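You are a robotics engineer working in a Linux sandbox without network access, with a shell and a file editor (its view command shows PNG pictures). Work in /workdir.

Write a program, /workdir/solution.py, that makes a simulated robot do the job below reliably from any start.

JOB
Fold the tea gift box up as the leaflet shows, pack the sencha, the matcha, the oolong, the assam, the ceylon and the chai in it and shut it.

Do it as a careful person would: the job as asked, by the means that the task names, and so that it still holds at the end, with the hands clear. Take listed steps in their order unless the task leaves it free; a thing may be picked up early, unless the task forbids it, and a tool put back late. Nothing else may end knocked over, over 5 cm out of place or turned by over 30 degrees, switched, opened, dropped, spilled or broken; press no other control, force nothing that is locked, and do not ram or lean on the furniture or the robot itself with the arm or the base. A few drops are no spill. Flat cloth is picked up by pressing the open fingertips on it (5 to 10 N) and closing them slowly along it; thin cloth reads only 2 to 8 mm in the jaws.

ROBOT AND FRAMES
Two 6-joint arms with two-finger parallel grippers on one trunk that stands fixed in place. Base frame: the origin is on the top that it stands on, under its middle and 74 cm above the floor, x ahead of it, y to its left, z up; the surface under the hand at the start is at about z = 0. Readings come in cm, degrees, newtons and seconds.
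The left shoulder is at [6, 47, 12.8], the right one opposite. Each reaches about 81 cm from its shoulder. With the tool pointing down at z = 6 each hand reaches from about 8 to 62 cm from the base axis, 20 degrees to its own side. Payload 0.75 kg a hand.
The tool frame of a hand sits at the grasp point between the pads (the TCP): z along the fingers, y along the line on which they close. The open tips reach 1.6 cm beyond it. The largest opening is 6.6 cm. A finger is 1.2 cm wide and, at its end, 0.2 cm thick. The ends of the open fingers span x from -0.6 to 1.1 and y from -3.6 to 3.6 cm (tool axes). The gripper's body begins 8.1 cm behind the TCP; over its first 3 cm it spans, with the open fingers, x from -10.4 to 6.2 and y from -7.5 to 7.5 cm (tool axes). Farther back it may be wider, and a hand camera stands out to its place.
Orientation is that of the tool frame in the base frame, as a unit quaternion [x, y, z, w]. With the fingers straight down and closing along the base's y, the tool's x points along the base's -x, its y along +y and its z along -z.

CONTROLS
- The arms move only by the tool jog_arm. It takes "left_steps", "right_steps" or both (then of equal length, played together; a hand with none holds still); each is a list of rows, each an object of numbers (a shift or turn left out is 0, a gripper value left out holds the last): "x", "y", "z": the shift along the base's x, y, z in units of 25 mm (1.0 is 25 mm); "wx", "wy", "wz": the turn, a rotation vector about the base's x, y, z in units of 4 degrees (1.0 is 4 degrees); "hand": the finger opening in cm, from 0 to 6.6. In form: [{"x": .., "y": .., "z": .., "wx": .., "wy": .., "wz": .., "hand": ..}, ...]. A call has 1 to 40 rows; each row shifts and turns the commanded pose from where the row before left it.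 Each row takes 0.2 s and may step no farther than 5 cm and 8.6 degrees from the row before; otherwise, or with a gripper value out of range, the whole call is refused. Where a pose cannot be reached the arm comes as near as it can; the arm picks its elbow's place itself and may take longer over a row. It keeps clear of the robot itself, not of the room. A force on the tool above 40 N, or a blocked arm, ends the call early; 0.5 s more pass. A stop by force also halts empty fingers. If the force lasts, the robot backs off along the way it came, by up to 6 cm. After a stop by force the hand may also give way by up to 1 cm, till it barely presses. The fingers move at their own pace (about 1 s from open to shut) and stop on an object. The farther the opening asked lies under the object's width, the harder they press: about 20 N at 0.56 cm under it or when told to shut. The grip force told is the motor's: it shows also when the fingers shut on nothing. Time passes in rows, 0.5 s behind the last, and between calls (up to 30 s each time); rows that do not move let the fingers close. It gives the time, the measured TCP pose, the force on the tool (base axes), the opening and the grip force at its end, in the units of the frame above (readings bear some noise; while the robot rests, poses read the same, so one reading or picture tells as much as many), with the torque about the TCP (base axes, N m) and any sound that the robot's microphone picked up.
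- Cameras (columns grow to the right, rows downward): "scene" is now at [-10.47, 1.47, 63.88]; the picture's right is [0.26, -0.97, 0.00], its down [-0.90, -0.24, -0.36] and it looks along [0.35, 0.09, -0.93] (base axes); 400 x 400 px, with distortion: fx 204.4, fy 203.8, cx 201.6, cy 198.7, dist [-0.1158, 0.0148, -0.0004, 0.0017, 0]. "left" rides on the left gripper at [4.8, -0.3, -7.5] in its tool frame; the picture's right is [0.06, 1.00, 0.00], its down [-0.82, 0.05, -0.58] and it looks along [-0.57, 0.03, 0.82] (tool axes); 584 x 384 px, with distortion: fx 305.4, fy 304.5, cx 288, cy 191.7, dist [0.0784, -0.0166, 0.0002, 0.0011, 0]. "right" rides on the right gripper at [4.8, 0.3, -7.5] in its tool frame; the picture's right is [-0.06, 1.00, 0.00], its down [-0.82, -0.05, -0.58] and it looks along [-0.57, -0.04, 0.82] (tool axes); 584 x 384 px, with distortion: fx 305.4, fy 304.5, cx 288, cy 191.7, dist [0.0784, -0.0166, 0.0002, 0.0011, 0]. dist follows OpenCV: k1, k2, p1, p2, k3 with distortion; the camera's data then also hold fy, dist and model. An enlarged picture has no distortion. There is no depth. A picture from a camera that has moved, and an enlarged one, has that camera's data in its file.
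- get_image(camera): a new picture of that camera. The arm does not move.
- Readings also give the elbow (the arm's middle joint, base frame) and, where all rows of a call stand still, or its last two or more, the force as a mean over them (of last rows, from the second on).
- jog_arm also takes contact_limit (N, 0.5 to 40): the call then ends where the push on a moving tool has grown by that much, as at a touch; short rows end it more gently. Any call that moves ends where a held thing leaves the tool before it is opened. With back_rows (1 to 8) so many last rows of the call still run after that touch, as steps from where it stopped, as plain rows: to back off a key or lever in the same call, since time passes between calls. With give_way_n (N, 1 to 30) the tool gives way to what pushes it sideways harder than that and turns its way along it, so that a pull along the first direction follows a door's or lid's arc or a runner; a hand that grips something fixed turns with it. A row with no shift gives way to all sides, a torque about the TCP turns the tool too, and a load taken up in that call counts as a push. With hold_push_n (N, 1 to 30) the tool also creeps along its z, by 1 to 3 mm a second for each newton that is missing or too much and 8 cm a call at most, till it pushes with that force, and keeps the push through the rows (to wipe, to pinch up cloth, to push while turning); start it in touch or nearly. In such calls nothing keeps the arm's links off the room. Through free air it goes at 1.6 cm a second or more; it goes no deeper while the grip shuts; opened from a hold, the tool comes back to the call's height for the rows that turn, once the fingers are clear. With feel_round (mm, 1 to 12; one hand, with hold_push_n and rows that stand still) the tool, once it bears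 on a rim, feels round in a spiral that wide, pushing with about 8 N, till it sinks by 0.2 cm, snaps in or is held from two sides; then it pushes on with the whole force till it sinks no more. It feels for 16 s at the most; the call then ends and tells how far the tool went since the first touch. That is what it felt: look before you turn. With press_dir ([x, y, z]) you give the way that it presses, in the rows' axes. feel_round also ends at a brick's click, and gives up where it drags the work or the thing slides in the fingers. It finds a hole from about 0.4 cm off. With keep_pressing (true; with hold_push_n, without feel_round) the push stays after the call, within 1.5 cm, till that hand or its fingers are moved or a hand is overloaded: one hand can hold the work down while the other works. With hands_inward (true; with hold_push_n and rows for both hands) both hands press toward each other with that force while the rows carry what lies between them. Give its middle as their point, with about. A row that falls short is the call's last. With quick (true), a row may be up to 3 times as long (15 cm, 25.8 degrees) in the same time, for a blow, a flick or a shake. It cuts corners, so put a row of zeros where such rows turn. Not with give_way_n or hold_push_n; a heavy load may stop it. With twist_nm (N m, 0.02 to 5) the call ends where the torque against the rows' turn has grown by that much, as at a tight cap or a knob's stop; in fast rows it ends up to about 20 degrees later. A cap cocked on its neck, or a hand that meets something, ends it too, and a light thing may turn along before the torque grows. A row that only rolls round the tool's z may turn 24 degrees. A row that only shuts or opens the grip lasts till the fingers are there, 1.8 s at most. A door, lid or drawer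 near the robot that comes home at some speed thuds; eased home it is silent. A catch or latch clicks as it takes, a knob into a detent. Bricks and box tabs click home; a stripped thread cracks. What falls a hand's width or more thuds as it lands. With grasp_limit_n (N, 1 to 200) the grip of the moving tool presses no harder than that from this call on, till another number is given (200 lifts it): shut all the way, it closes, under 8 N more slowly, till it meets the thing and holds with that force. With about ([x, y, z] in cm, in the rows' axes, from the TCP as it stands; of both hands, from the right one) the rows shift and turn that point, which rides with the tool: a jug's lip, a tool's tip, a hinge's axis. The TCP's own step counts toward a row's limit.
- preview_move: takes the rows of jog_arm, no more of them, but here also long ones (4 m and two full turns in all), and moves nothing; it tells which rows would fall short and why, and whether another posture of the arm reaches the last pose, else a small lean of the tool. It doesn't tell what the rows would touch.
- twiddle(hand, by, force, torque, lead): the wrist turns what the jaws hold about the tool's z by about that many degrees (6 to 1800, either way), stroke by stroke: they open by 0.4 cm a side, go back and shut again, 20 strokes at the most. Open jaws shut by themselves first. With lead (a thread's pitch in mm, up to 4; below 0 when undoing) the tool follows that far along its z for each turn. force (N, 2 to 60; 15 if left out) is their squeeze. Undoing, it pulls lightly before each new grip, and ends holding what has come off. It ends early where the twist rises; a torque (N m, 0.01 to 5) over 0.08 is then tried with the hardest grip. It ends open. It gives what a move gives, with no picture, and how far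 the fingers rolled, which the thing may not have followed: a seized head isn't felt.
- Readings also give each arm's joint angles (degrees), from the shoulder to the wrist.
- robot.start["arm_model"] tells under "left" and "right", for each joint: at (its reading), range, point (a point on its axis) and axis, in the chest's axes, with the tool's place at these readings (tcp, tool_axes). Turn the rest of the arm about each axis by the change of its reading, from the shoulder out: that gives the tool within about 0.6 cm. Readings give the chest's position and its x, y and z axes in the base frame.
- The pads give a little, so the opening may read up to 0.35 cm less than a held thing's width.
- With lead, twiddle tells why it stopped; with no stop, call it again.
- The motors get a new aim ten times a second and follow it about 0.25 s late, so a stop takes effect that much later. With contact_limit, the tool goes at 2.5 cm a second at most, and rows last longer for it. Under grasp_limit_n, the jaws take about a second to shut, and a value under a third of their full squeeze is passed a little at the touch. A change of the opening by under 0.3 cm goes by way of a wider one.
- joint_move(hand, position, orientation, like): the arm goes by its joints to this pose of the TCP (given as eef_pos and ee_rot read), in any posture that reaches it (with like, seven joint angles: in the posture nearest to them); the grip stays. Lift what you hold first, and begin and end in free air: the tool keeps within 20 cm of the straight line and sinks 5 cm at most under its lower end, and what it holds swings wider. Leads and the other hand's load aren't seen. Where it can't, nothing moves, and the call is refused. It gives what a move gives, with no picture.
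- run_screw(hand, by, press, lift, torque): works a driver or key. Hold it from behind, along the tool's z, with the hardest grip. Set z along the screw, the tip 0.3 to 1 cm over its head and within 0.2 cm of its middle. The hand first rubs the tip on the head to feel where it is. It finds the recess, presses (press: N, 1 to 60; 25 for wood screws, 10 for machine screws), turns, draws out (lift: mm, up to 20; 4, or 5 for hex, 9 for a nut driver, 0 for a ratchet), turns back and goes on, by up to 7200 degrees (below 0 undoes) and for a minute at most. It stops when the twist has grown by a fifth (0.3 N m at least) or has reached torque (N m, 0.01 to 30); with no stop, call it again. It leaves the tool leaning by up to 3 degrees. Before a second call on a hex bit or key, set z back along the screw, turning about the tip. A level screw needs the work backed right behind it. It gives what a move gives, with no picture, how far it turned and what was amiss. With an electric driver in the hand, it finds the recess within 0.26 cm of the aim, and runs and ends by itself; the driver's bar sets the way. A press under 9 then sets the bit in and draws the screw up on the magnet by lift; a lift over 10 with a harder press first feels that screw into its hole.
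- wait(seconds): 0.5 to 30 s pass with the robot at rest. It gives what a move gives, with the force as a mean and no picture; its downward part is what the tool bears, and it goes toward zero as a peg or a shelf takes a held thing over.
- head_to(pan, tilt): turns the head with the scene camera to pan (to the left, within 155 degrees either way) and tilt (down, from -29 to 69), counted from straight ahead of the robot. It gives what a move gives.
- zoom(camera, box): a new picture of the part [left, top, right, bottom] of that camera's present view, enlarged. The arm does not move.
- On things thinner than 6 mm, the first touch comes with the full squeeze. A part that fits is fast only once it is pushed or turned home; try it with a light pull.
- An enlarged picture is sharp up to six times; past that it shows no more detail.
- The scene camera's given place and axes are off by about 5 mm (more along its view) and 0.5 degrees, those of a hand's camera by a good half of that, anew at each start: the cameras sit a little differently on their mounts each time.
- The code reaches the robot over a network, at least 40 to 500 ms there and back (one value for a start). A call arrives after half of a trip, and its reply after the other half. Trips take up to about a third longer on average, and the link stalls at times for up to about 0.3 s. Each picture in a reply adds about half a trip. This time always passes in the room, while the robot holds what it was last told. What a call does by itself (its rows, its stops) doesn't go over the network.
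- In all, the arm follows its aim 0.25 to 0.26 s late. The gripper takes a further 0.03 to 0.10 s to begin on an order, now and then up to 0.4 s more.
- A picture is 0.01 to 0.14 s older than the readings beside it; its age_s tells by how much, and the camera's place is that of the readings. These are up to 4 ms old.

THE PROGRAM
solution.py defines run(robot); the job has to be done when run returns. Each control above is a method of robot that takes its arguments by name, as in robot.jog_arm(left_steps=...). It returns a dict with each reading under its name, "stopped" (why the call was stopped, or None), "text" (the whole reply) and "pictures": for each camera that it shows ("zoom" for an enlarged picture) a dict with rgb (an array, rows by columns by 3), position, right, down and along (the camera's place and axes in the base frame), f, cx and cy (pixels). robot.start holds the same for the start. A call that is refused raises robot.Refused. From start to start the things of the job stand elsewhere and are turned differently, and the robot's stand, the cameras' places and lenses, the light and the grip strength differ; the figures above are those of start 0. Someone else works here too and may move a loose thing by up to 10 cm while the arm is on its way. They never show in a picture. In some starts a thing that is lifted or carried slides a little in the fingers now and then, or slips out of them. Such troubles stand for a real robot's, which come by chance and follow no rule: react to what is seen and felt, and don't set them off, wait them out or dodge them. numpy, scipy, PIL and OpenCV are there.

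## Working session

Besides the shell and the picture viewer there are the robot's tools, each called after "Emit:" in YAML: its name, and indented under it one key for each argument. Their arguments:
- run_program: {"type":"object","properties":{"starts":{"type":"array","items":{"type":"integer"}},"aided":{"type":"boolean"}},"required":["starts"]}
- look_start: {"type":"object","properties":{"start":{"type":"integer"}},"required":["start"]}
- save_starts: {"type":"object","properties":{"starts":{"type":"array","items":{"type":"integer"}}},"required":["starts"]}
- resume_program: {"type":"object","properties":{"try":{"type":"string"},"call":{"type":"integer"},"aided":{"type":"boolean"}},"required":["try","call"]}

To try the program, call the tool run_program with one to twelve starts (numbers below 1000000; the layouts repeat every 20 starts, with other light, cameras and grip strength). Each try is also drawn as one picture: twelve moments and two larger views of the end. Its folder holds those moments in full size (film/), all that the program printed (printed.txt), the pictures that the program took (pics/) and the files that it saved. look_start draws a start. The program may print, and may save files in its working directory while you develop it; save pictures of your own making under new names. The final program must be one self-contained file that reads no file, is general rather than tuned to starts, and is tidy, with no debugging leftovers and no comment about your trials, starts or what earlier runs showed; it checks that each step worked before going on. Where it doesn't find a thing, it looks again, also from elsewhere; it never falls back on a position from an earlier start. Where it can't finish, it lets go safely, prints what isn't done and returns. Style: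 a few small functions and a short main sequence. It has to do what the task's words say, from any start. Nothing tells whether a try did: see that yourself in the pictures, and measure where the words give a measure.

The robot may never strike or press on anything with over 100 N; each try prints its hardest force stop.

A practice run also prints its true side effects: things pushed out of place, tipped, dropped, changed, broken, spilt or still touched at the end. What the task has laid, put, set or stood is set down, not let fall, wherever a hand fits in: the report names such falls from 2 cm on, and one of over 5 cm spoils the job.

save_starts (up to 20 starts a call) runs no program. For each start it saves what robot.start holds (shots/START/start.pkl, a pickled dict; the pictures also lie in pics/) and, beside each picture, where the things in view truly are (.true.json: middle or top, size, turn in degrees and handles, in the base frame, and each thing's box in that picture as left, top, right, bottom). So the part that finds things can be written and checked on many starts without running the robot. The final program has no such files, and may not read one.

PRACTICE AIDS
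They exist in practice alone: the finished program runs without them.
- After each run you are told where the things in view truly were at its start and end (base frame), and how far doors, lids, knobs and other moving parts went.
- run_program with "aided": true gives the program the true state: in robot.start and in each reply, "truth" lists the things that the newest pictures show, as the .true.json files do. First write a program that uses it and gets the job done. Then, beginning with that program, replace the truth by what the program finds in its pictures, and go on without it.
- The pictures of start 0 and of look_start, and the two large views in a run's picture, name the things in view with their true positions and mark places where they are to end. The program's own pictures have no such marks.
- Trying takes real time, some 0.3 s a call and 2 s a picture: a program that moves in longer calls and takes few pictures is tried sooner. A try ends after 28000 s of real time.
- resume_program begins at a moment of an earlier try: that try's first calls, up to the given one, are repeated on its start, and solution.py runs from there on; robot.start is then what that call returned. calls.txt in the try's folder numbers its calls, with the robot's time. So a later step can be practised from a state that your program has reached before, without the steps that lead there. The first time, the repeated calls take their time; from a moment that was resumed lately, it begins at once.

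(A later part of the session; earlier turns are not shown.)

Emit:
run_program:
  starts: [1,3,5,6,7,8,10,12,14,16,18,4]
  aided: true

```text
start 1: the program ran to its end; ended at 538 s after 199 calls; force stops 0; side effects: tea box is still touched; picture: runs/061_start1/film.png
truly, at the start (base frame, cm): tea gift box middle [16.7, 9.0, 0.2], turned -87.0 degrees; sencha middle [6.4, 29.3, 1.0], turned -135.0 degrees; tea gift box inside top [16.9, 9.0, 0.3], turned -87.0 degrees; matcha middle [4.8, -11.7, 1.0], turned -106.0 degrees; oolong middle [15.0, 28.7, 1.0], turned -110.0 degrees; assam middle [11.3, -13.6, 1.0], turned -99.0 degrees; ceylon middle [24.8, 28.7, 1.0], turned -88.0 degrees; chai middle [21.3, -14.9, 1.0], turned -101.0 degrees; orange t-shirt middle [41.0, 52.3, 2.2], its own corners (two of the hem, then the upper outer ends) [[38.7, 57.3, 0.3], [41.6, 51.9, 0.2], [34.8, 49.1, 0.1], [52.5, 56.7, 0.2]], the middle of its top edge [44.5, 47.8, 0.2], 22% lying open; tea gift box left lid wing middle [33.8, 19.3, 0.2], turned to 0.0 degrees (shut 90.0, open 0.0); tea gift box left back ear middle [25.0, 19.9, 0.2], turned to 0.0 degrees (shut 90.0, open 0.0); tea gift box left side middle [16.1, 19.4, 0.2], turned to -0.0 degrees (shut 90.0, open 0.0); tea gift box lid middle [34.0, 9.9, 0.2], turned to 0.0 degrees (shut 90.0, open 0.0); box leaflet middle [52.8, 10.9, 13.4], turned -87.0 degrees; tea gift box lid flap middle [41.9, 10.4, 0.2], turned to -0.1 degrees (shut 90.0, open 0.0); tea gift box back wall middle [25.6, 9.5, 0.2], turned to 0.0 degrees (shut 90.0, open 0.0)
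truly, at the end (base frame, cm): tea gift box middle [12.2, 6.3, 0.2], turned -92.0 degrees; sencha middle [9.4, 15.8, 1.9], turned 178.0 degrees; tea gift box inside top [12.3, 6.3, 0.3], turned -92.0 degrees; matcha middle [4.8, -11.7, 1.0], turned -106.0 degrees; oolong middle [15.0, 28.7, 1.0], turned -110.0 degrees; assam middle [11.3, -13.6, 1.0], turned -99.0 degrees; ceylon middle [33.0, 26.4, 1.0], turned -91.0 degrees; chai middle [21.3, -14.9, 1.0], turned -101.0 degrees; tea gift box left side middle [12.5, 14.4, 2.4], turned to 91.2 degrees (shut 90.0, open 0.0); tea gift box left front ear middle [6.0, 11.8, 2.3], turned to 89.6 degrees (shut 90.0, open 0.0); tea gift box inner wall middle [6.2, 6.5, 2.5], turned to 92.9 degrees (shut 90.0, open 0.0); tea gift box front wall middle [5.5, 6.6, 2.4], turned to 89.4 degrees (shut 90.0, open 0.0); tea gift box wall top middle [5.8, 6.6, 4.7], turned to 86.1 degrees (shut 90.0, open 0.0); tea gift box left back ear middle [18.5, 11.7, 2.3], turned to 92.9 degrees (shut 90.0, open 0.0); tea gift box back wall middle [21.0, 6.0, 0.9], turned to 18.0 degrees (shut 90.0, open 0.0); tea gift box right back ear middle [18.2, 0.5, 2.4], turned to 91.9 degrees (shut 90.0, open 0.0)
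truly, parts that move: tea gift box left lid wing turns from 90 (shut) to 0 (open) degrees: 0 at the start, 0 to 172 on the way, 98.4 at the end; tea gift box left back ear turns from 90 (shut) to 0 (open) degrees: 0 at the start, -30 to 94.4 on the way, 92.9 at the end; tea gift box left side turns from 90 (shut) to 0 (open) degrees: -0 at the start, -0 to 147.3 on the way, 91.2 at the end; tea gift box lid turns from 90 (shut) to 0 (open) degrees: 0 at the start, -1 to 8.4 on the way, -0.9 at the end; tea gift box lid flap turns from 90 (shut) to 0 (open) degrees: -0.1 at the start, -0.1 to 113.6 on the way, 64.1 at the end; tea gift box back wall turns from 90 (shut) to 0 (open) degrees: 0 at the start, -5.2 to 37.8 on the way, 18 at the end; tea gift box right side turns from 90 (shut) to 0 (open) degrees: -0 at the start, -0 to 142.3 on the way, 89.1 at the end; tea gift box left front ear turns from 90 (shut) to 0 (open) degrees: -0 at the start, -29.9 to 114.8 on the way, 89.6 at the end

start 3: the program ran to its end; ended at 649 s after 309 calls; force stops 0; side effects: none; picture: runs/061_start3/film.png
truly, at the start (base frame, cm): tea gift box middle [16.7, 10.5, 0.2], turned -98.0 degrees; sencha middle [2.3, 25.8, 1.0], turned -123.0 degrees; tea gift box inside top [16.9, 10.5, 0.3], turned -98.0 degrees; matcha middle [7.5, -11.5, 1.0], turned -82.0 degrees; oolong middle [14.7, 29.8, 1.0], turned -76.0 degrees; assam middle [13.6, -12.5, 1.0], turned -77.0 degrees; ceylon middle [22.4, 29.1, 1.0], turned -108.0 degrees; chai middle [23.2, -11.6, 1.0], turned -100.0 degrees; orange t-shirt middle [41.0, 52.3, 2.2], its own corners (two of the hem, then the upper outer ends) [[38.7, 57.3, 0.3], [41.6, 51.9, 0.2], [34.8, 49.1, 0.1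], [52.5, 56.7, 0.2]], the middle of its top edge [44.5, 47.8, 0.2], 22% lying open; tea gift box left back ear middle [27.0, 19.6, 0.2], turned to 0.0 degrees (shut 90.0, open 0.0); tea gift box left side middle [18.2, 20.8, 0.2], turned to -0.0 degrees (shut 90.0, open 0.0); tea gift box left lid wing middle [35.5, 17.3, 0.2], turned to 0.0 degrees (shut 90.0, open 0.0); tea gift box left front ear middle [9.1, 22.1, 0.2], turned to -0.0 degrees (shut 90.0, open 0.0); tea gift box back wall middle [25.5, 9.3, 0.2], turned to 0.0 degrees (shut 90.0, open 0.0); tea gift box lid middle [33.9, 8.1, 0.2], turned to 0.0 degrees (shut 90.0, open 0.0); teal shorts middle [16.4, 70.5, 1.8], its own corners (two of the hem, then the upper outer ends) [[10.8, 71.4, 0.1], [20.5, 72.1, 0.1], [27.8, 71.3, 0.2], [20.8, 67.9, 0.1]], the middle of its top edge [28.2, 65.2, 0.6], 41% lying open
truly, at the end (base frame, cm): tea gift box middle [15.0, 8.9, 0.2], turned -102.0 degrees; sencha middle [13.4, 14.0, 1.3], turned -131.0 degrees; tea gift box inside top [15.2, 8.9, 0.3], turned -102.0 degrees; matcha middle [11.8, 5.0, 1.3], turned -85.0 degrees; oolong middle [18.4, 12.7, 1.3], turned -83.0 degrees; assam middle [16.9, 4.0, 1.3], turned -83.0 degrees; ceylon middle [12.7, 9.6, 1.3], turned -119.0 degrees; chai middle [17.5, 8.5, 1.3], turned -105.0 degrees; tea gift box left lid wing middle [23.2, 14.9, 9.6], turned to 93.6 degrees (shut 90.0, open 0.0); tea gift box left side middle [16.7, 16.9, 2.4], turned to 89.0 degrees (shut 90.0, open 0.0); tea gift box left back ear middle [22.4, 13.1, 2.4], turned to 88.9 degrees (shut 90.0, open 0.0); tea gift box right lid wing middle [20.1, 0.1, 9.6], turned to 95.4 degrees (shut 90.0, open 0.0); tea gift box lid flap middle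 [21.0, 7.6, 17.1], turned to 28.1 degrees (shut 90.0, open 0.0); tea gift box lid middle [23.3, 7.2, 9.6], turned to 50.9 degrees (shut 90.0, open 0.0); orange t-shirt middle [41.0, 52.3, 2.2], its own corners (two of the hem, then the upper outer ends) [[38.7, 57.3, 0.3], [41.6, 51.9, 0.2], [34.8, 49.1, 0.1], [52.5, 56.7, 0.2]], the middle of its top edge [44.5, 47.8, 0.2], 22% lying open; tea gift box back wall middle [23.0, 7.2, 1.9], turned to 49.7 degrees (shut 90.0, open 0.0)
truly, parts that move: tea gift box left back ear turns from 90 (shut) to 0 (open) degrees: 0 at the start, -27 to 94 on the way, 88.9 at the end; tea gift box left side turns from 90 (shut) to 0 (open) degrees: -0 at the start, -0 to 145.8 on the way, 89 at the end; tea gift box left lid wing turns from 90 (shut) to 0 (open) degrees: 0 at the start, 0 to 166.3 on the way, 93.6 at the end; tea gift box left front ear turns from 90 (shut) to 0 (open) degrees: -0 at the start, -26.8 to 114.7 on the way, 89.6 at the end; tea gift box back wall turns from 90 (shut) to 0 (open) degrees: 0 at the start, -3.7 to 49.7 on the way, 49.7 at the end; tea gift box lid turns from 90 (shut) to 0 (open) degrees: 0 at the start, -1 to 88.2 on the way, 50.9 at the end; tea gift box right side turns from 90 (shut) to 0 (open) degrees: -0 at the start, -0 to 142.6 on the way, 89 at the end; tea gift box right front ear turns from 90 (shut) to 0 (open) degrees: -0 at the start, -23.8 to 126 on the way, 89.6 at the end

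start 5: the program ran to its end; ended at 601 s after 308 calls; force stops 1, the hardest at 51 N; side effects: none; picture: runs/061_start5/film.png
truly, at the start (base frame, cm): tea gift box middle [16.5, 7.5, 0.2], turned -92.0 degrees; sencha middle [4.4, 29.5, 1.0], turned -81.0 degrees; tea gift box inside top [16.7, 7.5, 0.3], turned -92.0 degrees; matcha middle [6.1, -16.0, 1.0], turned -83.0 degrees; oolong middle [11.8, 29.3, 1.0], turned -83.0 degrees; assam middle [13.6, -16.3, 1.0], turned -69.0 degrees; ceylon middle [22.0, 29.3, 1.0], turned -86.0 degrees; chai middle [24.0, -9.5, 1.0], turned -85.0 degrees; orange t-shirt middle [41.0, 52.3, 2.2], its own corners (two of the hem, then the upper outer ends) [[38.7, 57.3, 0.3], [41.6, 51.9, 0.2], [34.8, 49.1, 0.1], [52.5, 56.7, 0.2]], the middle of its top edge [44.5, 47.8, 0.2], 22% lying open; teal shorts middle [16.4, 70.5, 1.8], its own corners (two of the hem, then the upper outer ends) [[10.8, 71.4, 0.1], [20.5, 72.1, 0.1], [27.8, 71.3, 0.2], [20.8, 67.9, 0.1]], the middle of its top edge [28.2, 65.2, 0.6], 41% lying open; tea gift box left back ear middle [25.7, 17.5, 0.2], turned to 0.0 degrees (shut 90.0, open 0.0); tea gift box left lid wing middle [34.4, 16.2, 0.2], turned to 0.0 degrees (shut 90.0, open 0.0); tea gift box left side middle [16.9, 17.9, 0.2], turned to -0.0 degrees (shut 90.0, open 0.0); tea gift box left front ear middle [7.7, 18.2, 0.2], turned to -0.0 degrees (shut 90.0, open 0.0)
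truly, at the end (base frame, cm): tea gift box middle [14.8, 8.7, 0.2], turned -103.0 degrees; sencha middle [13.2, 13.9, 1.3], turned -84.0 degrees; tea gift box inside top [15.0, 8.7, 0.3], turned -103.0 degrees; matcha middle [11.3, 4.6, 1.3], turned -89.0 degrees; oolong middle [18.2, 12.5, 1.3], turned -91.0 degrees; assam middle [16.2, 3.8, 1.3], turned -75.0 degrees; ceylon middle [12.6, 9.1, 1.3], turned -94.0 degrees; chai middle [17.7, 8.0, 1.3], turned -92.0 degrees; tea gift box left lid wing middle [23.1, 14.6, 9.6], turned to 94.1 degrees (shut 90.0, open 0.0); tea gift box left side middle [16.6, 16.7, 2.4], turned to 89.0 degrees (shut 90.0, open 0.0); tea gift box left back ear middle [22.3, 12.8, 2.4], turned to 88.8 degrees (shut 90.0, open 0.0); tea gift box right lid wing middle [19.7, -0.2, 9.6], turned to 93.9 degrees (shut 90.0, open 0.0); orange t-shirt middle [41.0, 52.3, 2.2], its own corners (two of the hem, then the upper outer ends) [[38.7, 57.3, 0.3], [41.6, 51.9, 0.2], [34.8, 49.1, 0.1], [52.5, 56.7, 0.2]], the middle of its top edge [44.5, 47.8, 0.2], 22% lying open; tea gift box lid flap middle [20.9, 7.3, 17.1], turned to 30.0 degrees (shut 90.0, open 0.0); tea gift box lid middle [23.1, 6.8, 9.6], turned to 50.6 degrees (shut 90.0, open 0.0); tea gift box right back ear middle [19.7, 1.8, 2.4], turned to 89.1 degrees (shut 90.0, open 0.0)
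truly, parts that move: tea gift box left back ear turns from 90 (shut) to 0 (open) degrees: 0 at the start, -33 to 94.4 on the way, 88.8 at the end; tea gift box left lid wing turns from 90 (shut) to 0 (open) degrees: 0 at the start, 0 to 168.1 on the way, 94.1 at the end; tea gift box left side turns from 90 (shut) to 0 (open) degrees: -0 at the start, -0 to 148 on the way, 89 at the end; tea gift box left front ear turns from 90 (shut) to 0 (open) degrees: -0 at the start, -33 to 115.2 on the way, 89.6 at the end; tea gift box right side turns from 90 (shut) to 0 (open) degrees: -0 at the start, -0 to 142.4 on the way, 89.5 at the end; tea gift box right front ear turns from 90 (shut) to 0 (open) degrees: -0 at the start, -28.6 to 127 on the way, 89.6 at the end; tea gift box right back ear turns from 90 (shut) to 0 (open) degrees: 0 at the start, -17.4 to 94 on the way, 89.1 at the end; tea gift box front wall turns from 90 (shut) to 0 (open) degrees: -0 at the start, -0 to 90.7 on the way, 89.3 at the end

start 6: the program ran to its end; ended at 179 s after 81 calls; force stops 1, the hardest at 50 N; side effects: none; picture: runs/061_start6/film.png
truly, at the start (base frame, cm): tea gift box middle [16.9, 10.7, 0.2], turned -95.0 degrees; sencha middle [3.0, 26.8, 1.0], turned -63.0 degrees; tea gift box inside top [17.1, 10.7, 0.3], turned -95.0 degrees; matcha middle [3.5, -14.9, 1.0], turned -103.0 degrees; oolong middle [11.7, 28.1, 1.0], turned -81.0 degrees; assam middle [12.5, -12.1, 1.0], turned -74.0 degrees; ceylon middle [19.5, 28.7, 1.0], turned -100.0 degrees; chai middle [23.7, -11.3, 1.0], turned -108.0 degrees; tea gift box right back ear middle [24.8, -0.4, 0.2], turned to 0.0 degrees (shut 90.0, open 0.0); tea gift box right lid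 wing middle [33.6, -0.2, 0.2], turned to 0.0 degrees (shut 90.0, open 0.0); tea gift box back wall middle [25.8, 9.9, 0.2], turned to 0.0 degrees (shut 90.0, open 0.0); tea gift box lid middle [34.2, 9.2, 0.2], turned to 0.0 degrees (shut 90.0, open 0.0); tea gift box right side middle [16.0, 0.3, 0.2], turned to -0.0 degrees (shut 90.0, open 0.0); tea gift box lid flap middle [42.1, 8.5, 0.2], turned to -0.1 degrees (shut 90.0, open 0.0); orange t-shirt middle [41.0, 52.3, 2.2], its own corners (two of the hem, then the upper outer ends) [[38.7, 57.3, 0.3], [41.6, 51.9, 0.2], [34.8, 49.1, 0.1], [52.5, 56.7, 0.2]], the middle of its top edge [44.5, 47.8, 0.2], 22% lying open; box leaflet middle [52.9, 7.5, 13.4], turned -95.0 degrees
truly, at the end (base frame, cm): tea gift box middle [15.5, 17.1, 0.2], turned -99.0 degrees; sencha middle [3.2, 28.8, 1.0], turned -62.0 degrees; tea gift box inside top [15.7, 17.0, 0.3], turned -99.0 degrees; matcha middle [3.5, -14.9, 1.0], turned -103.0 degrees; oolong middle [11.8, 28.3, 1.0], turned -82.0 degrees; assam middle [12.5, -12.1, 1.0], turned -74.0 degrees; ceylon middle [19.5, 28.7, 1.0], turned -100.0 degrees; chai middle [23.7, -11.3, 1.0], turned -108.0 degrees; tea gift box left back ear middle [25.6, 24.5, 2.3], turned to -9.0 degrees (shut 90.0, open 0.0); tea gift box left side middle [16.8, 25.5, 2.4], turned to 80.5 degrees (shut 90.0, open 0.0); tea gift box left lid wing middle [34.4, 23.6, 0.2], turned to 1.2 degrees (shut 90.0, open 0.0); tea gift box left front ear middle [7.9, 27.5, 2.3], turned to -11.7 degrees (shut 90.0, open 0.0); tea gift box back wall middle [24.3, 15.7, 0.2], turned to -0.0 degrees (shut 90.0, open 0.0); tea gift box lid middle [32.6, 14.3, 0.2], turned to 0.0 degrees (shut 90.0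, open 0.0); tea gift box front wall middle [6.7, 18.5, 0.2], turned to 0.1 degrees (shut 90.0, open 0.0); orange t-shirt middle [41.0, 52.3, 2.2], its own corners (two of the hem, then the upper outer ends) [[38.7, 57.3, 0.3], [41.6, 51.9, 0.2], [34.8, 49.1, 0.1], [52.5, 56.7, 0.2]], the middle of its top edge [44.5, 47.8, 0.2], 22% lying open
truly, parts that move: tea gift box right back ear turns from 90 (shut) to 0 (open) degrees: 0 at the start, -18.1 to 0.7 on the way, -4.6 at the end; tea gift box right lid wing turns from 90 (shut) to 0 (open) degrees: 0 at the start, 0 to 2.4 on the way, 1.4 at the end; tea gift box back wall turns from 90 (shut) to 0 (open) degrees: 0 at the start, -0.7 to 13.9 on the way, -0 at the end; tea gift box lid turns from 90 (shut) to 0 (open) degrees: 0 at the start, -0.3 to 0.2 on the way, 0 at the end; tea gift box right side turns from 90 (shut) to 0 (open) degrees: -0 at the start, -0 to 142.7 on the way, 78.7 at the end; tea gift box lid flap turns from 90 (shut) to 0 (open) degrees: -0.1 at the start, -0.1 to 0.5 on the way, 0.5 at the end; tea gift box right front ear turns from 90 (shut) to 0 (open) degrees: -0 at the start, -18.2 to 0.2 on the way, -4.3 at the end; tea gift box left side turns from 90 (shut) to 0 (open) degrees: -0 at the start, -0 to 147.2 on the way, 80.5 at the end

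start 7: the program ran to its end; ended at 188 s after 81 calls; force stops 1, the hardest at 50 N; side effects: none; picture: runs/061_start7/film.png
truly, at the start (base frame, cm): tea gift box middle [16.6, 5.7, 0.2], turned -84.0 degrees; sencha middle [3.4, 27.6, 1.0], turned -98.0 degrees; tea gift box inside top [16.8, 5.7, 0.3], turned -84.0 degrees; matcha middle [5.9, -13.3, 1.0], turned -79.0 degrees; oolong middle [10.5, 30.5, 1.0], turned -99.0 degrees; assam middle [14.9, -16.3, 1.0], turned -77.0 degrees; ceylon middle [24.3, 29.9, 1.0], turned -110.0 degrees; chai middle [23.1, -14.2, 1.0], turned -89.0 degrees; tea gift box left lid wing middle [33.1, 16.9, 0.2], turned to 0.0 degrees (shut 90.0, open 0.0); tea gift box left back ear middle [24.3, 17.0, 0.2], turned to 0.0 degrees (shut 90.0, open 0.0); tea gift box left side middle [15.5, 16.0, 0.2], turned to -0.0 degrees (shut 90.0, open 0.0); box leaflet middle [52.6, 9.5, 13.4], turned -84.0 degrees; tea gift box lid middle [33.9, 7.5, 0.2], turned to 0.0 degrees (shut 90.0, open 0.0); tea gift box back wall middle [25.5, 6.6, 0.2], turned to 0.0 degrees (shut 90.0, open 0.0); orange t-shirt middle [41.0, 52.3, 2.2], its own corners (two of the hem, then the upper outer ends) [[38.7, 57.3, 0.3], [41.6, 51.9, 0.2], [34.8, 49.1, 0.1], [52.5, 56.7, 0.2]], the middle of its top edge [44.5, 47.8, 0.2], 22% lying open; tea gift box lid flap middle [41.8, 8.3, 0.2], turned to -0.1 degrees (shut 90.0, open 0.0)
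truly, at the end (base frame, cm): tea gift box middle [14.1, 18.2, 0.2], turned -100.0 degrees; sencha middle [2.6, 31.1, 1.0], turned -81.0 degrees; tea gift box inside top [14.2, 18.2, 0.3], turned -100.0 degrees; matcha middle [5.9, -13.3, 1.0], turned -79.0 degrees; oolong middle [10.5, 30.5, 1.0], turned -99.0 degrees; assam middle [14.9, -16.3, 1.0], turned -77.0 degrees; ceylon middle [24.3, 29.9, 1.0], turned -110.0 degrees; chai middle [23.1, -14.2, 1.0], turned -89.0 degrees; tea gift box left back ear middle [24.4, 25.3, 2.3], turned to -7.2 degrees (shut 90.0, open 0.0); tea gift box left side middle [15.6, 26.6, 2.4], turned to 80.3 degrees (shut 90.0, open 0.0); tea gift box left lid wing middle [33.1, 24.3, 0.2], turned to 1.3 degrees (shut 90.0, open 0.0); tea gift box left front ear middle [6.7, 28.6, 2.3], turned to -8.3 degrees (shut 90.0, open 0.0); tea gift box back wall middle [22.9, 16.6, 0.2], turned to -0.0 degrees (shut 90.0, open 0.0); tea gift box lid middle [31.1, 15.1, 0.2], turned to -0.0 degrees (shut 90.0, open 0.0); orange t-shirt middle [41.0, 52.3, 2.2], its own corners (two of the hem, then the upper outer ends) [[38.7, 57.3, 0.3], [41.6, 51.9, 0.2], [34.8, 49.1, 0.1], [52.5, 56.7, 0.2]], the middle of its top edge [44.5, 47.8, 0.2], 22% lying open; tea gift box front wall middle [5.3, 19.8, 0.2], turned to 0.2 degrees (shut 90.0, open 0.0)
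truly, parts that move: tea gift box left lid wing turns from 90 (shut) to 0 (open) degrees: 0 at the start, 0 to 1.3 on the way, 1.3 at the end; tea gift box left back ear turns from 90 (shut) to 0 (open) degrees: 0 at the start, -28.7 to 33.6 on the way, -7.2 at the end; tea gift box left side turns from 90 (shut) to 0 (open) degrees: -0 at the start, -0 to 147 on the way, 80.3 at the end; tea gift box lid turns from 90 (shut) to 0 (open) degrees: 0 at the start, -0.2 to 0.3 on the way, -0 at the end; tea gift box back wall turns from 90 (shut) to 0 (open) degrees: 0 at the start, -0.7 to 14.6 on the way, -0 at the end; tea gift box lid flap turns from 90 (shut) to 0 (open) degrees: -0.1 at the start, -0.1 to 0.9 on the way, 0.9 at the end; tea gift box right side turns from 90 (shut) to 0 (open) degrees: -0 at the start, -0 to 142.5 on the way, 79 at the end; tea gift box right front ear turns from 90 (shut) to 0 (open) degrees: -0 at the start, -17.6 to 0.2 on the way, -3.1 at the end

start 8: the program ran to its end; ended at 692 s after 301 calls; force stops 1, the hardest at 48 N; side effects: none; picture: runs/061_start8/film.png
truly, at the start (base frame, cm): tea gift box middle [17.1, 5.5, 0.2], turned -86.0 degrees; sencha middle [2.6, 26.2, 1.0], turned -108.0 degrees; tea gift box inside top [17.2, 5.5, 0.3], turned -86.0 degrees; matcha middle [3.7, -11.7, 1.0], turned -113.0 degrees; oolong middle [10.8, 28.7, 1.0], turned -96.0 degrees; assam middle [14.5, -12.0, 1.0], turned -71.0 degrees; ceylon middle [19.0, 29.8, 1.0], turned -54.0 degrees; chai middle [21.1, -15.9, 1.0], turned -88.0 degrees; orange t-shirt middle [41.0, 52.3, 2.2], its own corners (two of the hem, then the upper outer ends) [[38.7, 57.3, 0.3], [41.6, 51.9, 0.2], [34.8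, 49.1, 0.1], [52.5, 56.7, 0.2]], the middle of its top edge [44.5, 47.8, 0.2], 22% lying open; tea gift box left back ear middle [25.1, 16.5, 0.2], turned to 0.0 degrees (shut 90.0, open 0.0); tea gift box left lid wing middle [33.9, 16.2, 0.2], turned to 0.0 degrees (shut 90.0, open 0.0); tea gift box left side middle [16.3, 15.9, 0.2], turned to -0.0 degrees (shut 90.0, open 0.0); tea gift box left front ear middle [7.1, 15.2, 0.2], turned to -0.0 degrees (shut 90.0, open 0.0); tea gift box lid middle [34.3, 6.8, 0.2], turned to 0.0 degrees (shut 90.0, open 0.0); tea gift box back wall middle [26.0, 6.2, 0.2], turned to 0.0 degrees (shut 90.0, open 0.0); box leaflet middle [53.1, 8.2, 13.4], turned -86.0 degrees
truly, at the end (base frame, cm): tea gift box middle [13.7, 8.8, 0.2], turned -102.0 degrees; sencha middle [11.9, 14.0, 1.3], turned -104.0 degrees; tea gift box inside top [13.9, 8.8, 0.3], turned -102.0 degrees; matcha middle [10.1, 4.7, 1.3], turned -120.0 degrees; oolong middle [17.0, 12.6, 1.3], turned -104.0 degrees; assam middle [15.0, 4.0, 1.3], turned -78.0 degrees; ceylon middle [11.5, 9.5, 1.3], turned -62.0 degrees; chai middle [16.1, 8.3, 1.3], turned -96.0 degrees; tea gift box left lid wing middle [21.9, 14.9, 9.6], turned to 92.6 degrees (shut 90.0, open 0.0); tea gift box left side middle [15.4, 16.9, 2.4], turned to 88.9 degrees (shut 90.0, open 0.0); tea gift box left back ear middle [21.1, 13.0, 2.4], turned to 89.0 degrees (shut 90.0, open 0.0); tea gift box right lid wing middle [18.7, 0.1, 9.6], turned to 95.4 degrees (shut 90.0, open 0.0); orange t-shirt middle [41.0, 52.3, 2.2], its own corners (two of the hem, then the upper outer ends) [[38.7, 57.3, 0.3], [41.6, 51.9, 0.2], [34.8, 49.1, 0.1], [52.5, 56.7, 0.2]], the middle of its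 top edge [44.5, 47.8, 0.2], 22% lying open; tea gift box lid flap middle [19.7, 7.6, 17.1], turned to 29.0 degrees (shut 90.0, open 0.0); tea gift box lid middle [21.9, 7.1, 9.6], turned to 51.0 degrees (shut 90.0, open 0.0); tea gift box right back ear middle [18.8, 2.0, 2.4], turned to 88.8 degrees (shut 90.0, open 0.0)
truly, parts that move: tea gift box left back ear turns from 90 (shut) to 0 (open) degrees: 0 at the start, -27.9 to 94.6 on the way, 89 at the end; tea gift box left lid wing turns from 90 (shut) to 0 (open) degrees: 0 at the start, 0 to 163.3 on the way, 92.6 at the end; tea gift box left side turns from 90 (shut) to 0 (open) degrees: -0 at the start, -0 to 146.7 on the way, 88.9 at the end; tea gift box left front ear turns from 90 (shut) to 0 (open) degrees: -0 at the start, -27.9 to 115.5 on the way, 89.6 at the end; tea gift box lid turns from 90 (shut) to 0 (open) degrees: 0 at the start, -0.5 to 87.7 on the way, 51 at the end; tea gift box back wall turns from 90 (shut) to 0 (open) degrees: 0 at the start, -3.3 to 38.4 on the way, 16.4 at the end; tea gift box right side turns from 90 (shut) to 0 (open) degrees: -0 at the start, -0 to 140.5 on the way, 88.9 at the end; tea gift box right front ear turns from 90 (shut) to 0 (open) degrees: -0 at the start, -23.9 to 127.7 on the way, 89.6 at the end

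start 10: the program ran to its end; ended at 692 s after 326 calls; force stops 1, the hardest at 44 N; side effects: none; picture: runs/061_start10/film.png
truly, at the start (base frame, cm): tea gift box middle [16.5, 8.0, 0.2], turned -90.0 degrees; sencha middle [5.9, 25.7, 1.0], turned -73.0 degrees; tea gift box inside top [16.7, 8.0, 0.3], turned -90.0 degrees; matcha middle [2.5, -12.1, 1.0], turned -83.0 degrees; oolong middle [15.5, 25.8, 1.0], turned -90.0 degrees; assam middle [12.7, -16.4, 1.0], turned -68.0 degrees; ceylon middle [23.2, 29.3, 1.0], turned -72.0 degrees; chai middle [19.8, -10.7, 1.0], turned -57.0 degrees; orange t-shirt middle [41.0, 52.3, 2.2], its own corners (two of the hem, then the upper outer ends) [[38.7, 57.3, 0.3], [41.6, 51.9, 0.2], [34.8, 49.1, 0.1], [52.5, 56.7, 0.2]], the middle of its top edge [44.5, 47.8, 0.2], 22% lying open; tea gift box left lid wing middle [34.1, 17.4, 0.2], turned to 0.0 degrees (shut 90.0, open 0.0); tea gift box left back ear middle [25.4, 18.4, 0.2], turned to 0.0 degrees (shut 90.0, open 0.0); teal shorts middle [16.4, 70.5, 1.8], its own corners (two of the hem, then the upper outer ends) [[10.8, 71.4, 0.1], [20.5, 72.1, 0.1], [27.8, 71.3, 0.2], [20.8, 67.9, 0.1]], the middle of its top edge [28.2, 65.2, 0.6], 41% lying open; tea gift box left side middle [16.5, 18.4, 0.2], turned to -0.0 degrees (shut 90.0, open 0.0)
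truly, at the end (base frame, cm): tea gift box middle [13.3, 8.7, 0.2], turned -105.0 degrees; sencha middle [12.2, 13.8, 1.3], turned -85.0 degrees; tea gift box inside top [13.5, 8.7, 0.3], turned -105.0 degrees; matcha middle [9.9, 5.0, 1.3], turned -88.0 degrees; oolong middle [17.0, 12.4, 1.3], turned -99.0 degrees; assam middle [14.7, 3.8, 1.3], turned -75.0 degrees; ceylon middle [11.2, 9.6, 1.3], turned -79.0 degrees; chai middle [15.6, 7.8, 1.3], turned -65.0 degrees; tea gift box left lid wing middle [21.8, 14.3, 9.6], turned to 92.7 degrees (shut 90.0, open 0.0); tea gift box left side middle [15.5, 16.6, 2.4], turned to 89.0 degrees (shut 90.0, open 0.0); tea gift box left back ear middle [20.9, 12.5, 2.4], turned to 89.0 degrees (shut 90.0, open 0.0); tea gift box right lid wing middle [17.9, -0.3, 9.6], turned to 96.9 degrees (shut 90.0, open 0.0); orange t-shirt middle [41.0, 52.3, 2.2], its own corners (two of the hem, then the upper outer ends) [[38.7, 57.3, 0.3], [41.6, 51.9, 0.2], [34.8, 49.1, 0.1], [52.5, 56.7, 0.2]], the middle of its top edge [44.5, 47.8, 0.2], 22% lying open; tea gift box lid flap middle [19.3, 7.1, 17.1], turned to 27.2 degrees (shut 90.0, open 0.0); tea gift box lid middle [21.5, 6.5, 9.6], turned to 51.0 degrees (shut 90.0, open 0.0); tea gift box right back ear middle [18.0, 1.6, 2.4], turned to 88.7 degrees (shut 90.0, open 0.0)
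truly, parts that move: tea gift box left lid wing turns from 90 (shut) to 0 (open) degrees: 0 at the start, 0 to 166.5 on the way, 92.7 at the end; tea gift box left back ear turns from 90 (shut) to 0 (open) degrees: 0 at the start, -28.4 to 95.2 on the way, 89 at the end; tea gift box left side turns from 90 (shut) to 0 (open) degrees: -0 at the start, -0 to 146.9 on the way, 89 at the end; tea gift box right side turns from 90 (shut) to 0 (open) degrees: -0 at the start, -0 to 141.3 on the way, 89 at the end; tea gift box left front ear turns from 90 (shut) to 0 (open) degrees: -0 at the start, -28.3 to 116.7 on the way, 89.6 at the end; tea gift box right front ear turns from 90 (shut) to 0 (open) degrees: -0 at the start, -25.3 to 128 on the way, 89.6 at the end; tea gift box right back ear turns from 90 (shut) to 0 (open) degrees: 0 at the start, -14.2 to 93 on the way, 88.7 at the end; tea gift box front wall turns from 90 (shut) to 0 (open) degrees: -0 at the start, -0 to 95 on the way, 89.3 at the end

start 12: the program ran to its end; ended at 629 s after 308 calls; force stops 0; side effects: none; picture: runs/061_start12/film.png
truly, at the start (base frame, cm): tea gift box middle [16.9, 8.3, 0.2], turned -96.0 degrees; sencha middle [6.3, 29.7, 1.0], turned -136.0 degrees; tea gift box inside top [17.0, 8.3, 0.3], turned -96.0 degrees; matcha middle [6.0, -10.7, 1.0], turned -81.0 degrees; oolong middle [14.6, 30.6, 1.0], turned -64.0 degrees; assam middle [14.5, -9.8, 1.0], turned -93.0 degrees; ceylon middle [20.7, 26.6, 1.0], turned -86.0 degrees; chai middle [22.0, -12.4, 1.0], turned -82.0 degrees; tea gift box right back ear middle [24.5, -3.0, 0.2], turned to 0.0 degrees (shut 90.0, open 0.0); tea gift box right lid wing middle [33.3, -3.0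, 0.2], turned to 0.0 degrees (shut 90.0, open 0.0); tea gift box back wall middle [25.7, 7.3, 0.2], turned to 0.0 degrees (shut 90.0, open 0.0); tea gift box lid middle [34.1, 6.4, 0.2], turned to 0.0 degrees (shut 90.0, open 0.0); tea gift box right side middle [15.7, -2.0, 0.2], turned to -0.0 degrees (shut 90.0, open 0.0); tea gift box lid flap middle [42.0, 5.5, 0.2], turned to -0.1 degrees (shut 90.0, open 0.0); box leaflet middle [52.8, 4.2, 13.4], turned -96.0 degrees; tea gift box left lid wing middle [35.4, 15.6, 0.2], turned to 0.0 degrees (shut 90.0, open 0.0)
truly, at the end (base frame, cm): tea gift box middle [13.9, 9.6, 0.2], turned -102.0 degrees; sencha middle [12.2, 14.7, 1.3], turned -137.0 degrees; tea gift box inside top [14.1, 9.6, 0.3], turned -102.0 degrees; matcha middle [10.7, 5.5, 1.3], turned -86.0 degrees; oolong middle [17.4, 13.6, 1.3], turned -69.0 degrees; assam middle [15.4, 4.9, 1.3], turned -97.0 degrees; ceylon middle [11.7, 10.3, 1.3], turned -92.0 degrees; chai middle [16.3, 9.2, 1.3], turned -87.0 degrees; tea gift box left lid wing middle [22.1, 15.5, 9.6], turned to 95.3 degrees (shut 90.0, open 0.0); tea gift box left side middle [15.7, 17.6, 2.4], turned to 89.0 degrees (shut 90.0, open 0.0); tea gift box left back ear middle [21.3, 13.8, 2.4], turned to 88.9 degrees (shut 90.0, open 0.0); tea gift box right lid wing middle [18.8, 0.6, 9.6], turned to 89.5 degrees (shut 90.0, open 0.0); tea gift box lid flap middle [20.0, 8.3, 17.1], turned to 26.6 degrees (shut 90.0, open 0.0); tea gift box lid middle [22.1, 7.8, 9.6], turned to 50.9 degrees (shut 90.0, open 0.0); orange t-shirt middle [41.0, 52.4, 2.2], its own corners (two of the hem, then the upper outer ends) [[38.6, 57.4, 0.3], [41.6, 51.9, 0.2], [34.8, 49.1, 0.1], [52.5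, 56.7, 0.2]], the middle of its top edge [44.5, 47.8, 0.2], 22% lying open; tea gift box back wall middle [21.8, 7.9, 1.9], turned to 49.7 degrees (shut 90.0, open 0.0)
truly, parts that move: tea gift box right back ear turns from 90 (shut) to 0 (open) degrees: 0 at the start, -14.8 to 94.8 on the way, 89 at the end; tea gift box right lid wing turns from 90 (shut) to 0 (open) degrees: 0 at the start, 0 to 172 on the way, 89.5 at the end; tea gift box back wall turns from 90 (shut) to 0 (open) degrees: 0 at the start, -3.1 to 49.7 on the way, 49.7 at the end; tea gift box lid turns from 90 (shut) to 0 (open) degrees: 0 at the start, -0.5 to 87.9 on the way, 50.9 at the end; tea gift box right side turns from 90 (shut) to 0 (open) degrees: -0 at the start, -0 to 141.6 on the way, 89 at the end; tea gift box lid flap turns from 90 (shut) to 0 (open) degrees: -0.1 at the start, -0.1 to 109.6 on the way, 26.6 at the end; tea gift box left lid wing turns from 90 (shut) to 0 (open) degrees: 0 at the start, 0 to 170 on the way, 95.3 at the end; tea gift box left side turns from 90 (shut) to 0 (open) degrees: -0 at the start, -0 to 148.9 on the way, 89 at the end

start 14: the program ran to its end; ended at 473 s after 203 calls; force stops 0; side effects: none; picture: runs/061_start14/film.png
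truly, at the start (base frame, cm): tea gift box middle [16.9, 9.9, 0.2], turned -91.0 degrees; sencha middle [2.6, 27.0, 1.0], turned -78.0 degrees; tea gift box inside top [17.1, 9.9, 0.3], turned -91.0 degrees; matcha middle [3.1, -9.6, 1.0], turned -95.0 degrees; oolong middle [12.0, 29.4, 1.0], turned -89.0 degrees; assam middle [13.9, -14.5, 1.0], turned -84.0 degrees; ceylon middle [21.6, 30.4, 1.0], turned -107.0 degrees; chai middle [22.4, -12.3, 1.0], turned -114.0 degrees; tea gift box left lid wing middle [34.6, 19.1, 0.2], turned to 0.0 degrees (shut 90.0, open 0.0); tea gift box left back ear middle [25.9, 20.2, 0.2], turned to 0.0 degrees (shut 90.0, open 0.0); orange t-shirt middle [41.0, 52.3, 2.2], its own corners (two of the hem, then the upper outer ends) [[38.7, 57.3, 0.3], [41.6, 51.9, 0.2], [34.8, 49.1, 0.1], [52.5, 56.7, 0.2]], the middle of its top edge [44.5, 47.8, 0.2], 22% lying open; tea gift box left side middle [17.0, 20.4, 0.2], turned to -0.0 degrees (shut 90.0, open 0.0); tea gift box lid middle [34.2, 9.7, 0.2], turned to 0.0 degrees (shut 90.0, open 0.0); tea gift box back wall middle [25.8, 9.8, 0.2], turned to 0.0 degrees (shut 90.0, open 0.0); box leaflet middle [53.1, 9.5, 13.4], turned -91.0 degrees; tea gift box lid flap middle [42.2, 9.7, 0.2], turned to -0.1 degrees (shut 90.0, open 0.0)
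truly, at the end (base frame, cm): tea gift box middle [12.5, 9.7, 0.2], turned -97.0 degrees; sencha middle [10.7, 14.5, 1.3], turned -77.0 degrees; tea gift box inside top [12.6, 9.7, 0.3], turned -97.0 degrees; matcha middle [3.1, -9.6, 1.0], turned -95.0 degrees; oolong middle [12.0, 29.4, 1.0], turned -89.0 degrees; assam middle [13.9, -14.5, 1.0], turned -84.0 degrees; ceylon middle [27.1, 27.5, 1.0], turned -106.0 degrees; chai middle [22.4, -12.3, 1.0], turned -114.0 degrees; tea gift box right side middle [11.4, 1.6, 2.4], turned to 88.9 degrees (shut 90.0, open 0.0); tea gift box right back ear middle [17.9, 3.3, 2.4], turned to 92.6 degrees (shut 90.0, open 0.0); tea gift box wall top middle [6.1, 10.5, 4.7], turned to 85.0 degrees (shut 90.0, open 0.0); tea gift box front wall middle [5.8, 10.5, 2.4], turned to 89.4 degrees (shut 90.0, open 0.0); tea gift box inner wall middle [6.5, 10.4, 2.5], turned to 94.0 degrees (shut 90.0, open 0.0); tea gift box left lid wing middle [30.0, 15.1, 4.7], turned to 96.0 degrees (shut 90.0, open 0.0); tea gift box left side middle [13.5, 17.8, 2.4], turned to 88.9 degrees (shut 90.0, open 0.0); tea gift box left back ear middle [19.3, 14.5, 2.4], turned to 93.0 degrees (shut 90.0, open 0.0)
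truly, parts that move: tea gift box left lid wing turns from 90 (shut) to 0 (open) degrees: 0 at the start, 0 to 170.5 on the way, 96 at the end; tea gift box left back ear turns from 90 (shut) to 0 (open) degrees: 0 at the start, -35.3 to 94.1 on the way, 93 at the end; tea gift box left side turns from 90 (shut) to 0 (open) degrees: -0 at the start, -0 to 148.5 on the way, 88.9 at the end; tea gift box lid turns from 90 (shut) to 0 (open) degrees: 0 at the start, -0.4 to 8.6 on the way, -0.2 at the end; tea gift box back wall turns from 90 (shut) to 0 (open) degrees: 0 at the start, -2.6 to 38.4 on the way, 15.5 at the end; tea gift box lid flap turns from 90 (shut) to 0 (open) degrees: -0.1 at the start, -0.1 to 114.1 on the way, 63.8 at the end; tea gift box right side turns from 90 (shut) to 0 (open) degrees: -0 at the start, -0 to 143 on the way, 88.9 at the end; tea gift box left front ear turns from 90 (shut) to 0 (open) degrees: -0 at the start, -35.3 to 114.3 on the way, 89.6 at the end

start 16: the program ran to its end; ended at 610 s after 304 calls; force stops 1, the hardest at 40 N; side effects: none; picture: runs/061_start16/film.png
truly, at the start (base frame, cm): tea gift box middle [17.1, 9.4, 0.2], turned -94.0 degrees; sencha middle [7.4, 27.8, 1.0], turned -94.0 degrees; tea gift box inside top [17.3, 9.3, 0.3], turned -94.0 degrees; matcha middle [3.7, -16.4, 1.0], turned -121.0 degrees; oolong middle [13.0, 26.1, 1.0], turned -92.0 degrees; assam middle [14.3, -10.9, 1.0], turned -114.0 degrees; ceylon middle [22.3, 29.2, 1.0], turned -103.0 degrees; chai middle [24.1, -11.7, 1.0], turned -109.0 degrees; tea gift box right back ear middle [25.2, -1.7, 0.2], turned to 0.0 degrees (shut 90.0, open 0.0); tea gift box right lid wing middle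 [33.9, -1.4, 0.2], turned to 0.0 degrees (shut 90.0, open 0.0); tea gift box back wall middle [26.0, 8.7, 0.2], turned to 0.0 degrees (shut 90.0, open 0.0); tea gift box lid middle [34.4, 8.0, 0.2], turned to 0.0 degrees (shut 90.0, open 0.0); tea gift box right side middle [16.3, -1.0, 0.2], turned to -0.0 degrees (shut 90.0, open 0.0); tea gift box lid flap middle [42.3, 7.4, 0.2], turned to -0.1 degrees (shut 90.0, open 0.0); box leaflet middle [53.2, 6.5, 13.4], turned -94.0 degrees; tea gift box left lid wing middle [35.4, 17.3, 0.2], turned to 0.0 degrees (shut 90.0, open 0.0)
truly, at the end (base frame, cm): tea gift box middle [14.0, 9.5, 0.2], turned -102.0 degrees; sencha middle [12.6, 14.4, 1.3], turned -105.0 degrees; tea gift box inside top [14.2, 9.5, 0.3], turned -102.0 degrees; matcha middle [10.7, 5.5, 1.3], turned -128.0 degrees; oolong middle [17.4, 13.5, 1.3], turned -102.0 degrees; assam middle [15.4, 4.6, 1.3], turned -118.0 degrees; ceylon middle [11.7, 10.2, 1.3], turned -108.0 degrees; chai middle [16.7, 9.1, 1.3], turned -116.0 degrees; tea gift box left lid wing middle [22.3, 15.6, 9.6], turned to 89.3 degrees (shut 90.0, open 0.0); tea gift box left side middle [15.7, 17.5, 2.4], turned to 88.9 degrees (shut 90.0, open 0.0); tea gift box left back ear middle [21.4, 13.7, 2.4], turned to 89.0 degrees (shut 90.0, open 0.0); tea gift box right lid wing middle [19.1, 0.7, 9.6], turned to 96.1 degrees (shut 90.0, open 0.0); orange t-shirt middle [41.0, 52.3, 2.2], its own corners (two of the hem, then the upper outer ends) [[38.7, 57.3, 0.3], [41.6, 51.9, 0.2], [34.8, 49.1, 0.1], [52.5, 56.7, 0.2]], the middle of its top edge [44.5, 47.8, 0.2], 22% lying open; tea gift box lid flap middle [20.1, 8.2, 17.1], turned to 30.2 degrees (shut 90.0, open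 0.0); tea gift box lid middle [22.3, 7.7, 9.6], turned to 50.5 degrees (shut 90.0, open 0.0); tea gift box right back ear middle [19.0, 2.7, 2.4], turned to 88.8 degrees (shut 90.0, open 0.0)
truly, parts that move: tea gift box right back ear turns from 90 (shut) to 0 (open) degrees: 0 at the start, -16.5 to 94.3 on the way, 88.8 at the end; tea gift box right lid wing turns from 90 (shut) to 0 (open) degrees: 0 at the start, 0 to 172 on the way, 96.1 at the end; tea gift box back wall turns from 90 (shut) to 0 (open) degrees: 0 at the start, -2.5 to 38.5 on the way, 16.6 at the end; tea gift box lid turns from 90 (shut) to 0 (open) degrees: 0 at the start, -0.5 to 87.8 on the way, 50.5 at the end; tea gift box right side turns from 90 (shut) to 0 (open) degrees: -0 at the start, -0 to 142.1 on the way, 88.9 at the end; tea gift box lid flap turns from 90 (shut) to 0 (open) degrees: -0.1 at the start, -0.1 to 110 on the way, 30.2 at the end; tea gift box left lid wing turns from 90 (shut) to 0 (open) degrees: 0 at the start, 0 to 159.7 on the way, 89.3 at the end; tea gift box left side turns from 90 (shut) to 0 (open) degrees: -0 at the start, -0 to 146.6 on the way, 88.9 at the end

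start 18: the program ran to its end; ended at 666 s after 303 calls; force stops 1, the hardest at 47 N; side effects: none; picture: runs/061_start18/film.png
truly, at the start (base frame, cm): tea gift box middle [16.5, 8.5, 0.2], turned -96.0 degrees; sencha middle [3.8, 27.6, 1.0], turned -71.0 degrees; tea gift box inside top [16.6, 8.5, 0.3], turned -96.0 degrees; matcha middle [3.8, -13.7, 1.0], turned -103.0 degrees; oolong middle [15.2, 26.7, 1.0], turned -93.0 degrees; assam middle [14.8, -14.3, 1.0], turned -84.0 degrees; ceylon middle [21.3, 30.8, 1.0], turned -97.0 degrees; chai middle [22.7, -16.1, 1.0], turned -93.0 degrees; orange t-shirt middle [41.0, 52.3, 2.2], its own corners (two of the hem, then the upper outer ends) [[38.7, 57.3, 0.3], [41.6, 51.9, 0.2], [34.8, 49.1, 0.1], [52.5, 56.7, 0.2]], the middle of its top edge [44.5, 47.8, 0.2], 22% lying open; tea gift box left back ear middle [26.4, 17.9, 0.2], turned to 0.0 degrees (shut 90.0, open 0.0); tea gift box left lid wing middle [35.0, 16.0, 0.2], turned to 0.0 degrees (shut 90.0, open 0.0); tea gift box left side middle [17.6, 18.9, 0.2], turned to -0.0 degrees (shut 90.0, open 0.0); teal shorts middle [16.4, 70.5, 1.8], its own corners (two of the hem, then the upper outer ends) [[10.8, 71.4, 0.1], [20.5, 72.1, 0.1], [27.8, 71.3, 0.2], [20.8, 67.9, 0.1]], the middle of its top edge [28.2, 65.2, 0.6], 41% lying open; tea gift box left front ear middle [8.4, 19.9, 0.2], turned to -0.0 degrees (shut 90.0, open 0.0)
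truly, at the end (base frame, cm): tea gift box middle [14.2, 9.6, 0.2], turned -103.0 degrees; sencha middle [12.5, 14.6, 1.3], turned -70.0 degrees; tea gift box inside top [14.4, 9.5, 0.3], turned -103.0 degrees; matcha middle [10.7, 5.6, 1.3], turned -107.0 degrees; oolong middle [17.2, 13.4, 1.3], turned -101.0 degrees; assam middle [15.6, 4.9, 1.3], turned -90.0 degrees; ceylon middle [12.0, 10.2, 1.3], turned -103.0 degrees; chai middle [16.9, 9.1, 1.3], turned -100.0 degrees; tea gift box left lid wing middle [22.5, 15.4, 9.6], turned to 96.7 degrees (shut 90.0, open 0.0); tea gift box left side middle [16.0, 17.6, 2.4], turned to 89.0 degrees (shut 90.0, open 0.0); tea gift box left back ear middle [21.7, 13.7, 2.4], turned to 88.9 degrees (shut 90.0, open 0.0); tea gift box right lid wing middle [19.2, 0.8, 9.6], turned to 96.5 degrees (shut 90.0, open 0.0); tea gift box lid flap middle [20.2, 8.2, 17.1], turned to 28.2 degrees (shut 90.0, open 0.0); orange t-shirt middle [41.0, 52.3, 2.2], its own corners (two of the hem, then the upper outer ends) [[38.7, 57.3, 0.3], [41.6, 51.9, 0.2], [34.8, 49.1, 0.1], [52.5, 56.7, 0.2]], the middle of its top edge [44.5, 47.8, 0.2], 22% lying open; tea gift box lid middle [22.5, 7.8, 9.6], turned to 51.2 degrees (shut 90.0, open 0.0); tea gift box back wall middle [22.2, 7.8, 1.9], turned to 49.6 degrees (shut 90.0, open 0.0)
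truly, parts that move: tea gift box left back ear turns from 90 (shut) to 0 (open) degrees: 0 at the start, -26.9 to 95 on the way, 88.9 at the end; tea gift box left lid wing turns from 90 (shut) to 0 (open) degrees: 0 at the start, 0 to 171.1 on the way, 96.7 at the end; tea gift box left side turns from 90 (shut) to 0 (open) degrees: -0 at the start, -0 to 145.9 on the way, 89 at the end; tea gift box left front ear turns from 90 (shut) to 0 (open) degrees: -0 at the start, -27 to 114.5 on the way, 89.6 at the end; tea gift box right side turns from 90 (shut) to 0 (open) degrees: -0 at the start, -0 to 142.5 on the way, 89 at the end; tea gift box right front ear turns from 90 (shut) to 0 (open) degrees: -0 at the start, -21.2 to 126.9 on the way, 89.6 at the end; tea gift box right back ear turns from 90 (shut) to 0 (open) degrees: 0 at the start, -17.7 to 91.5 on the way, 88.8 at the end; tea gift box front wall turns from 90 (shut) to 0 (open) degrees: -0 at the start, -0 to 90.7 on the way, 89.3 at the end

start 4: the program ran to its end; ended at 509 s after 222 calls; force stops 0; side effects: none; picture: runs/061_start4/film.png
truly, at the start (base frame, cm): tea gift box middle [17.0, 12.6, 0.2], turned -99.0 degrees; sencha middle [3.3, 30.6, 1.0], turned -120.0 degrees; tea gift box inside top [17.2, 12.6, 0.3], turned -99.0 degrees; matcha middle [4.3, -11.2, 1.0], turned -93.0 degrees; oolong middle [14.0, 30.2, 1.0], turned -107.0 degrees; assam middle [11.0, -11.3, 1.0], turned -81.0 degrees; ceylon middle [22.3, 29.3, 1.0], turned -107.0 degrees; chai middle [19.3, -9.5, 1.0], turned -67.0 degrees; orange t-shirt middle [41.0, 52.3, 2.2], its own corners (two of the hem, then the upper outer ends) [[38.7, 57.3, 0.3], [41.6, 51.9, 0.2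], [34.8, 49.1, 0.1], [52.5, 56.7, 0.2]], the middle of its top edge [44.5, 47.8, 0.2], 22% lying open; tea gift box left lid wing middle [35.9, 19.1, 0.2], turned to 0.0 degrees (shut 90.0, open 0.0); tea gift box left back ear middle [27.4, 21.5, 0.2], turned to 0.0 degrees (shut 90.0, open 0.0); tea gift box left side middle [18.7, 22.9, 0.2], turned to -0.0 degrees (shut 90.0, open 0.0); box leaflet middle [52.7, 6.8, 13.4], turned -99.0 degrees; tea gift box lid middle [34.1, 9.8, 0.2], turned to 0.0 degrees (shut 90.0, open 0.0); tea gift box back wall middle [25.8, 11.2, 0.2], turned to 0.0 degrees (shut 90.0, open 0.0); tea gift box lid flap middle [42.0, 8.6, 0.2], turned to -0.1 degrees (shut 90.0, open 0.0)
truly, at the end (base frame, cm): tea gift box middle [12.9, 9.4, 0.2], turned -96.0 degrees; sencha middle [3.3, 30.6, 1.0], turned -120.0 degrees; tea gift box inside top [13.0, 9.4, 0.3], turned -96.0 degrees; matcha middle [4.3, -11.2, 1.0], turned -93.0 degrees; oolong middle [14.0, 30.2, 1.0], turned -107.0 degrees; assam middle [11.0, -11.3, 1.0], turned -81.0 degrees; ceylon middle [22.3, 29.3, 1.0], turned -107.0 degrees; chai middle [19.3, -9.5, 1.0], turned -67.0 degrees; tea gift box left lid wing middle [30.2, 15.3, 4.9], turned to 89.0 degrees (shut 90.0, open 0.0); tea gift box left side middle [13.7, 17.5, 2.4], turned to 89.0 degrees (shut 90.0, open 0.0); tea gift box left back ear middle [19.6, 14.3, 2.4], turned to 93.0 degrees (shut 90.0, open 0.0); orange t-shirt middle [41.0, 52.3, 2.2], its own corners (two of the hem, then the upper outer ends) [[38.7, 57.3, 0.3], [41.6, 51.9, 0.2], [34.8, 49.1, 0.1], [52.5, 56.7, 0.2]], the middle of its top edge [44.5, 47.8, 0.2], 22% lying open; tea gift box right lid wing middle [28.6, 0.0, 4.9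], turned to 91.4 degrees (shut 90.0, open 0.0); tea gift box left front ear middle [7.1, 15.3, 2.5], turned to 89.6 degrees (shut 90.0, open 0.0); tea gift box lid middle [29.6, 7.6, 3.2], turned to -0.0 degrees (shut 90.0, open 0.0); tea gift box back wall middle [21.6, 8.4, 0.8], turned to 16.8 degrees (shut 90.0, open 0.0)
truly, parts that move: tea gift box left lid wing turns from 90 (shut) to 0 (open) degrees: 0 at the start, 0 to 158.4 on the way, 89 at the end; tea gift box left back ear turns from 90 (shut) to 0 (open) degrees: 0 at the start, -36.9 to 94.3 on the way, 93 at the end; tea gift box left side turns from 90 (shut) to 0 (open) degrees: -0 at the start, -0 to 148.9 on the way, 89 at the end; tea gift box lid turns from 90 (shut) to 0 (open) degrees: 0 at the start, -0.4 to 9.1 on the way, -0 at the end; tea gift box back wall turns from 90 (shut) to 0 (open) degrees: 0 at the start, -4 to 38.4 on the way, 16.8 at the end; tea gift box lid flap turns from 90 (shut) to 0 (open) degrees: -0.1 at the start, -0.1 to 112.5 on the way, 63.1 at the end; tea gift box right side turns from 90 (shut) to 0 (open) degrees: -0 at the start, -0 to 143.3 on the way, 89 at the end; tea gift box right front ear turns from 90 (shut) to 0 (open) degrees: -0 at the start, -23.5 to 127.3 on the way, 89.6 at the end
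```

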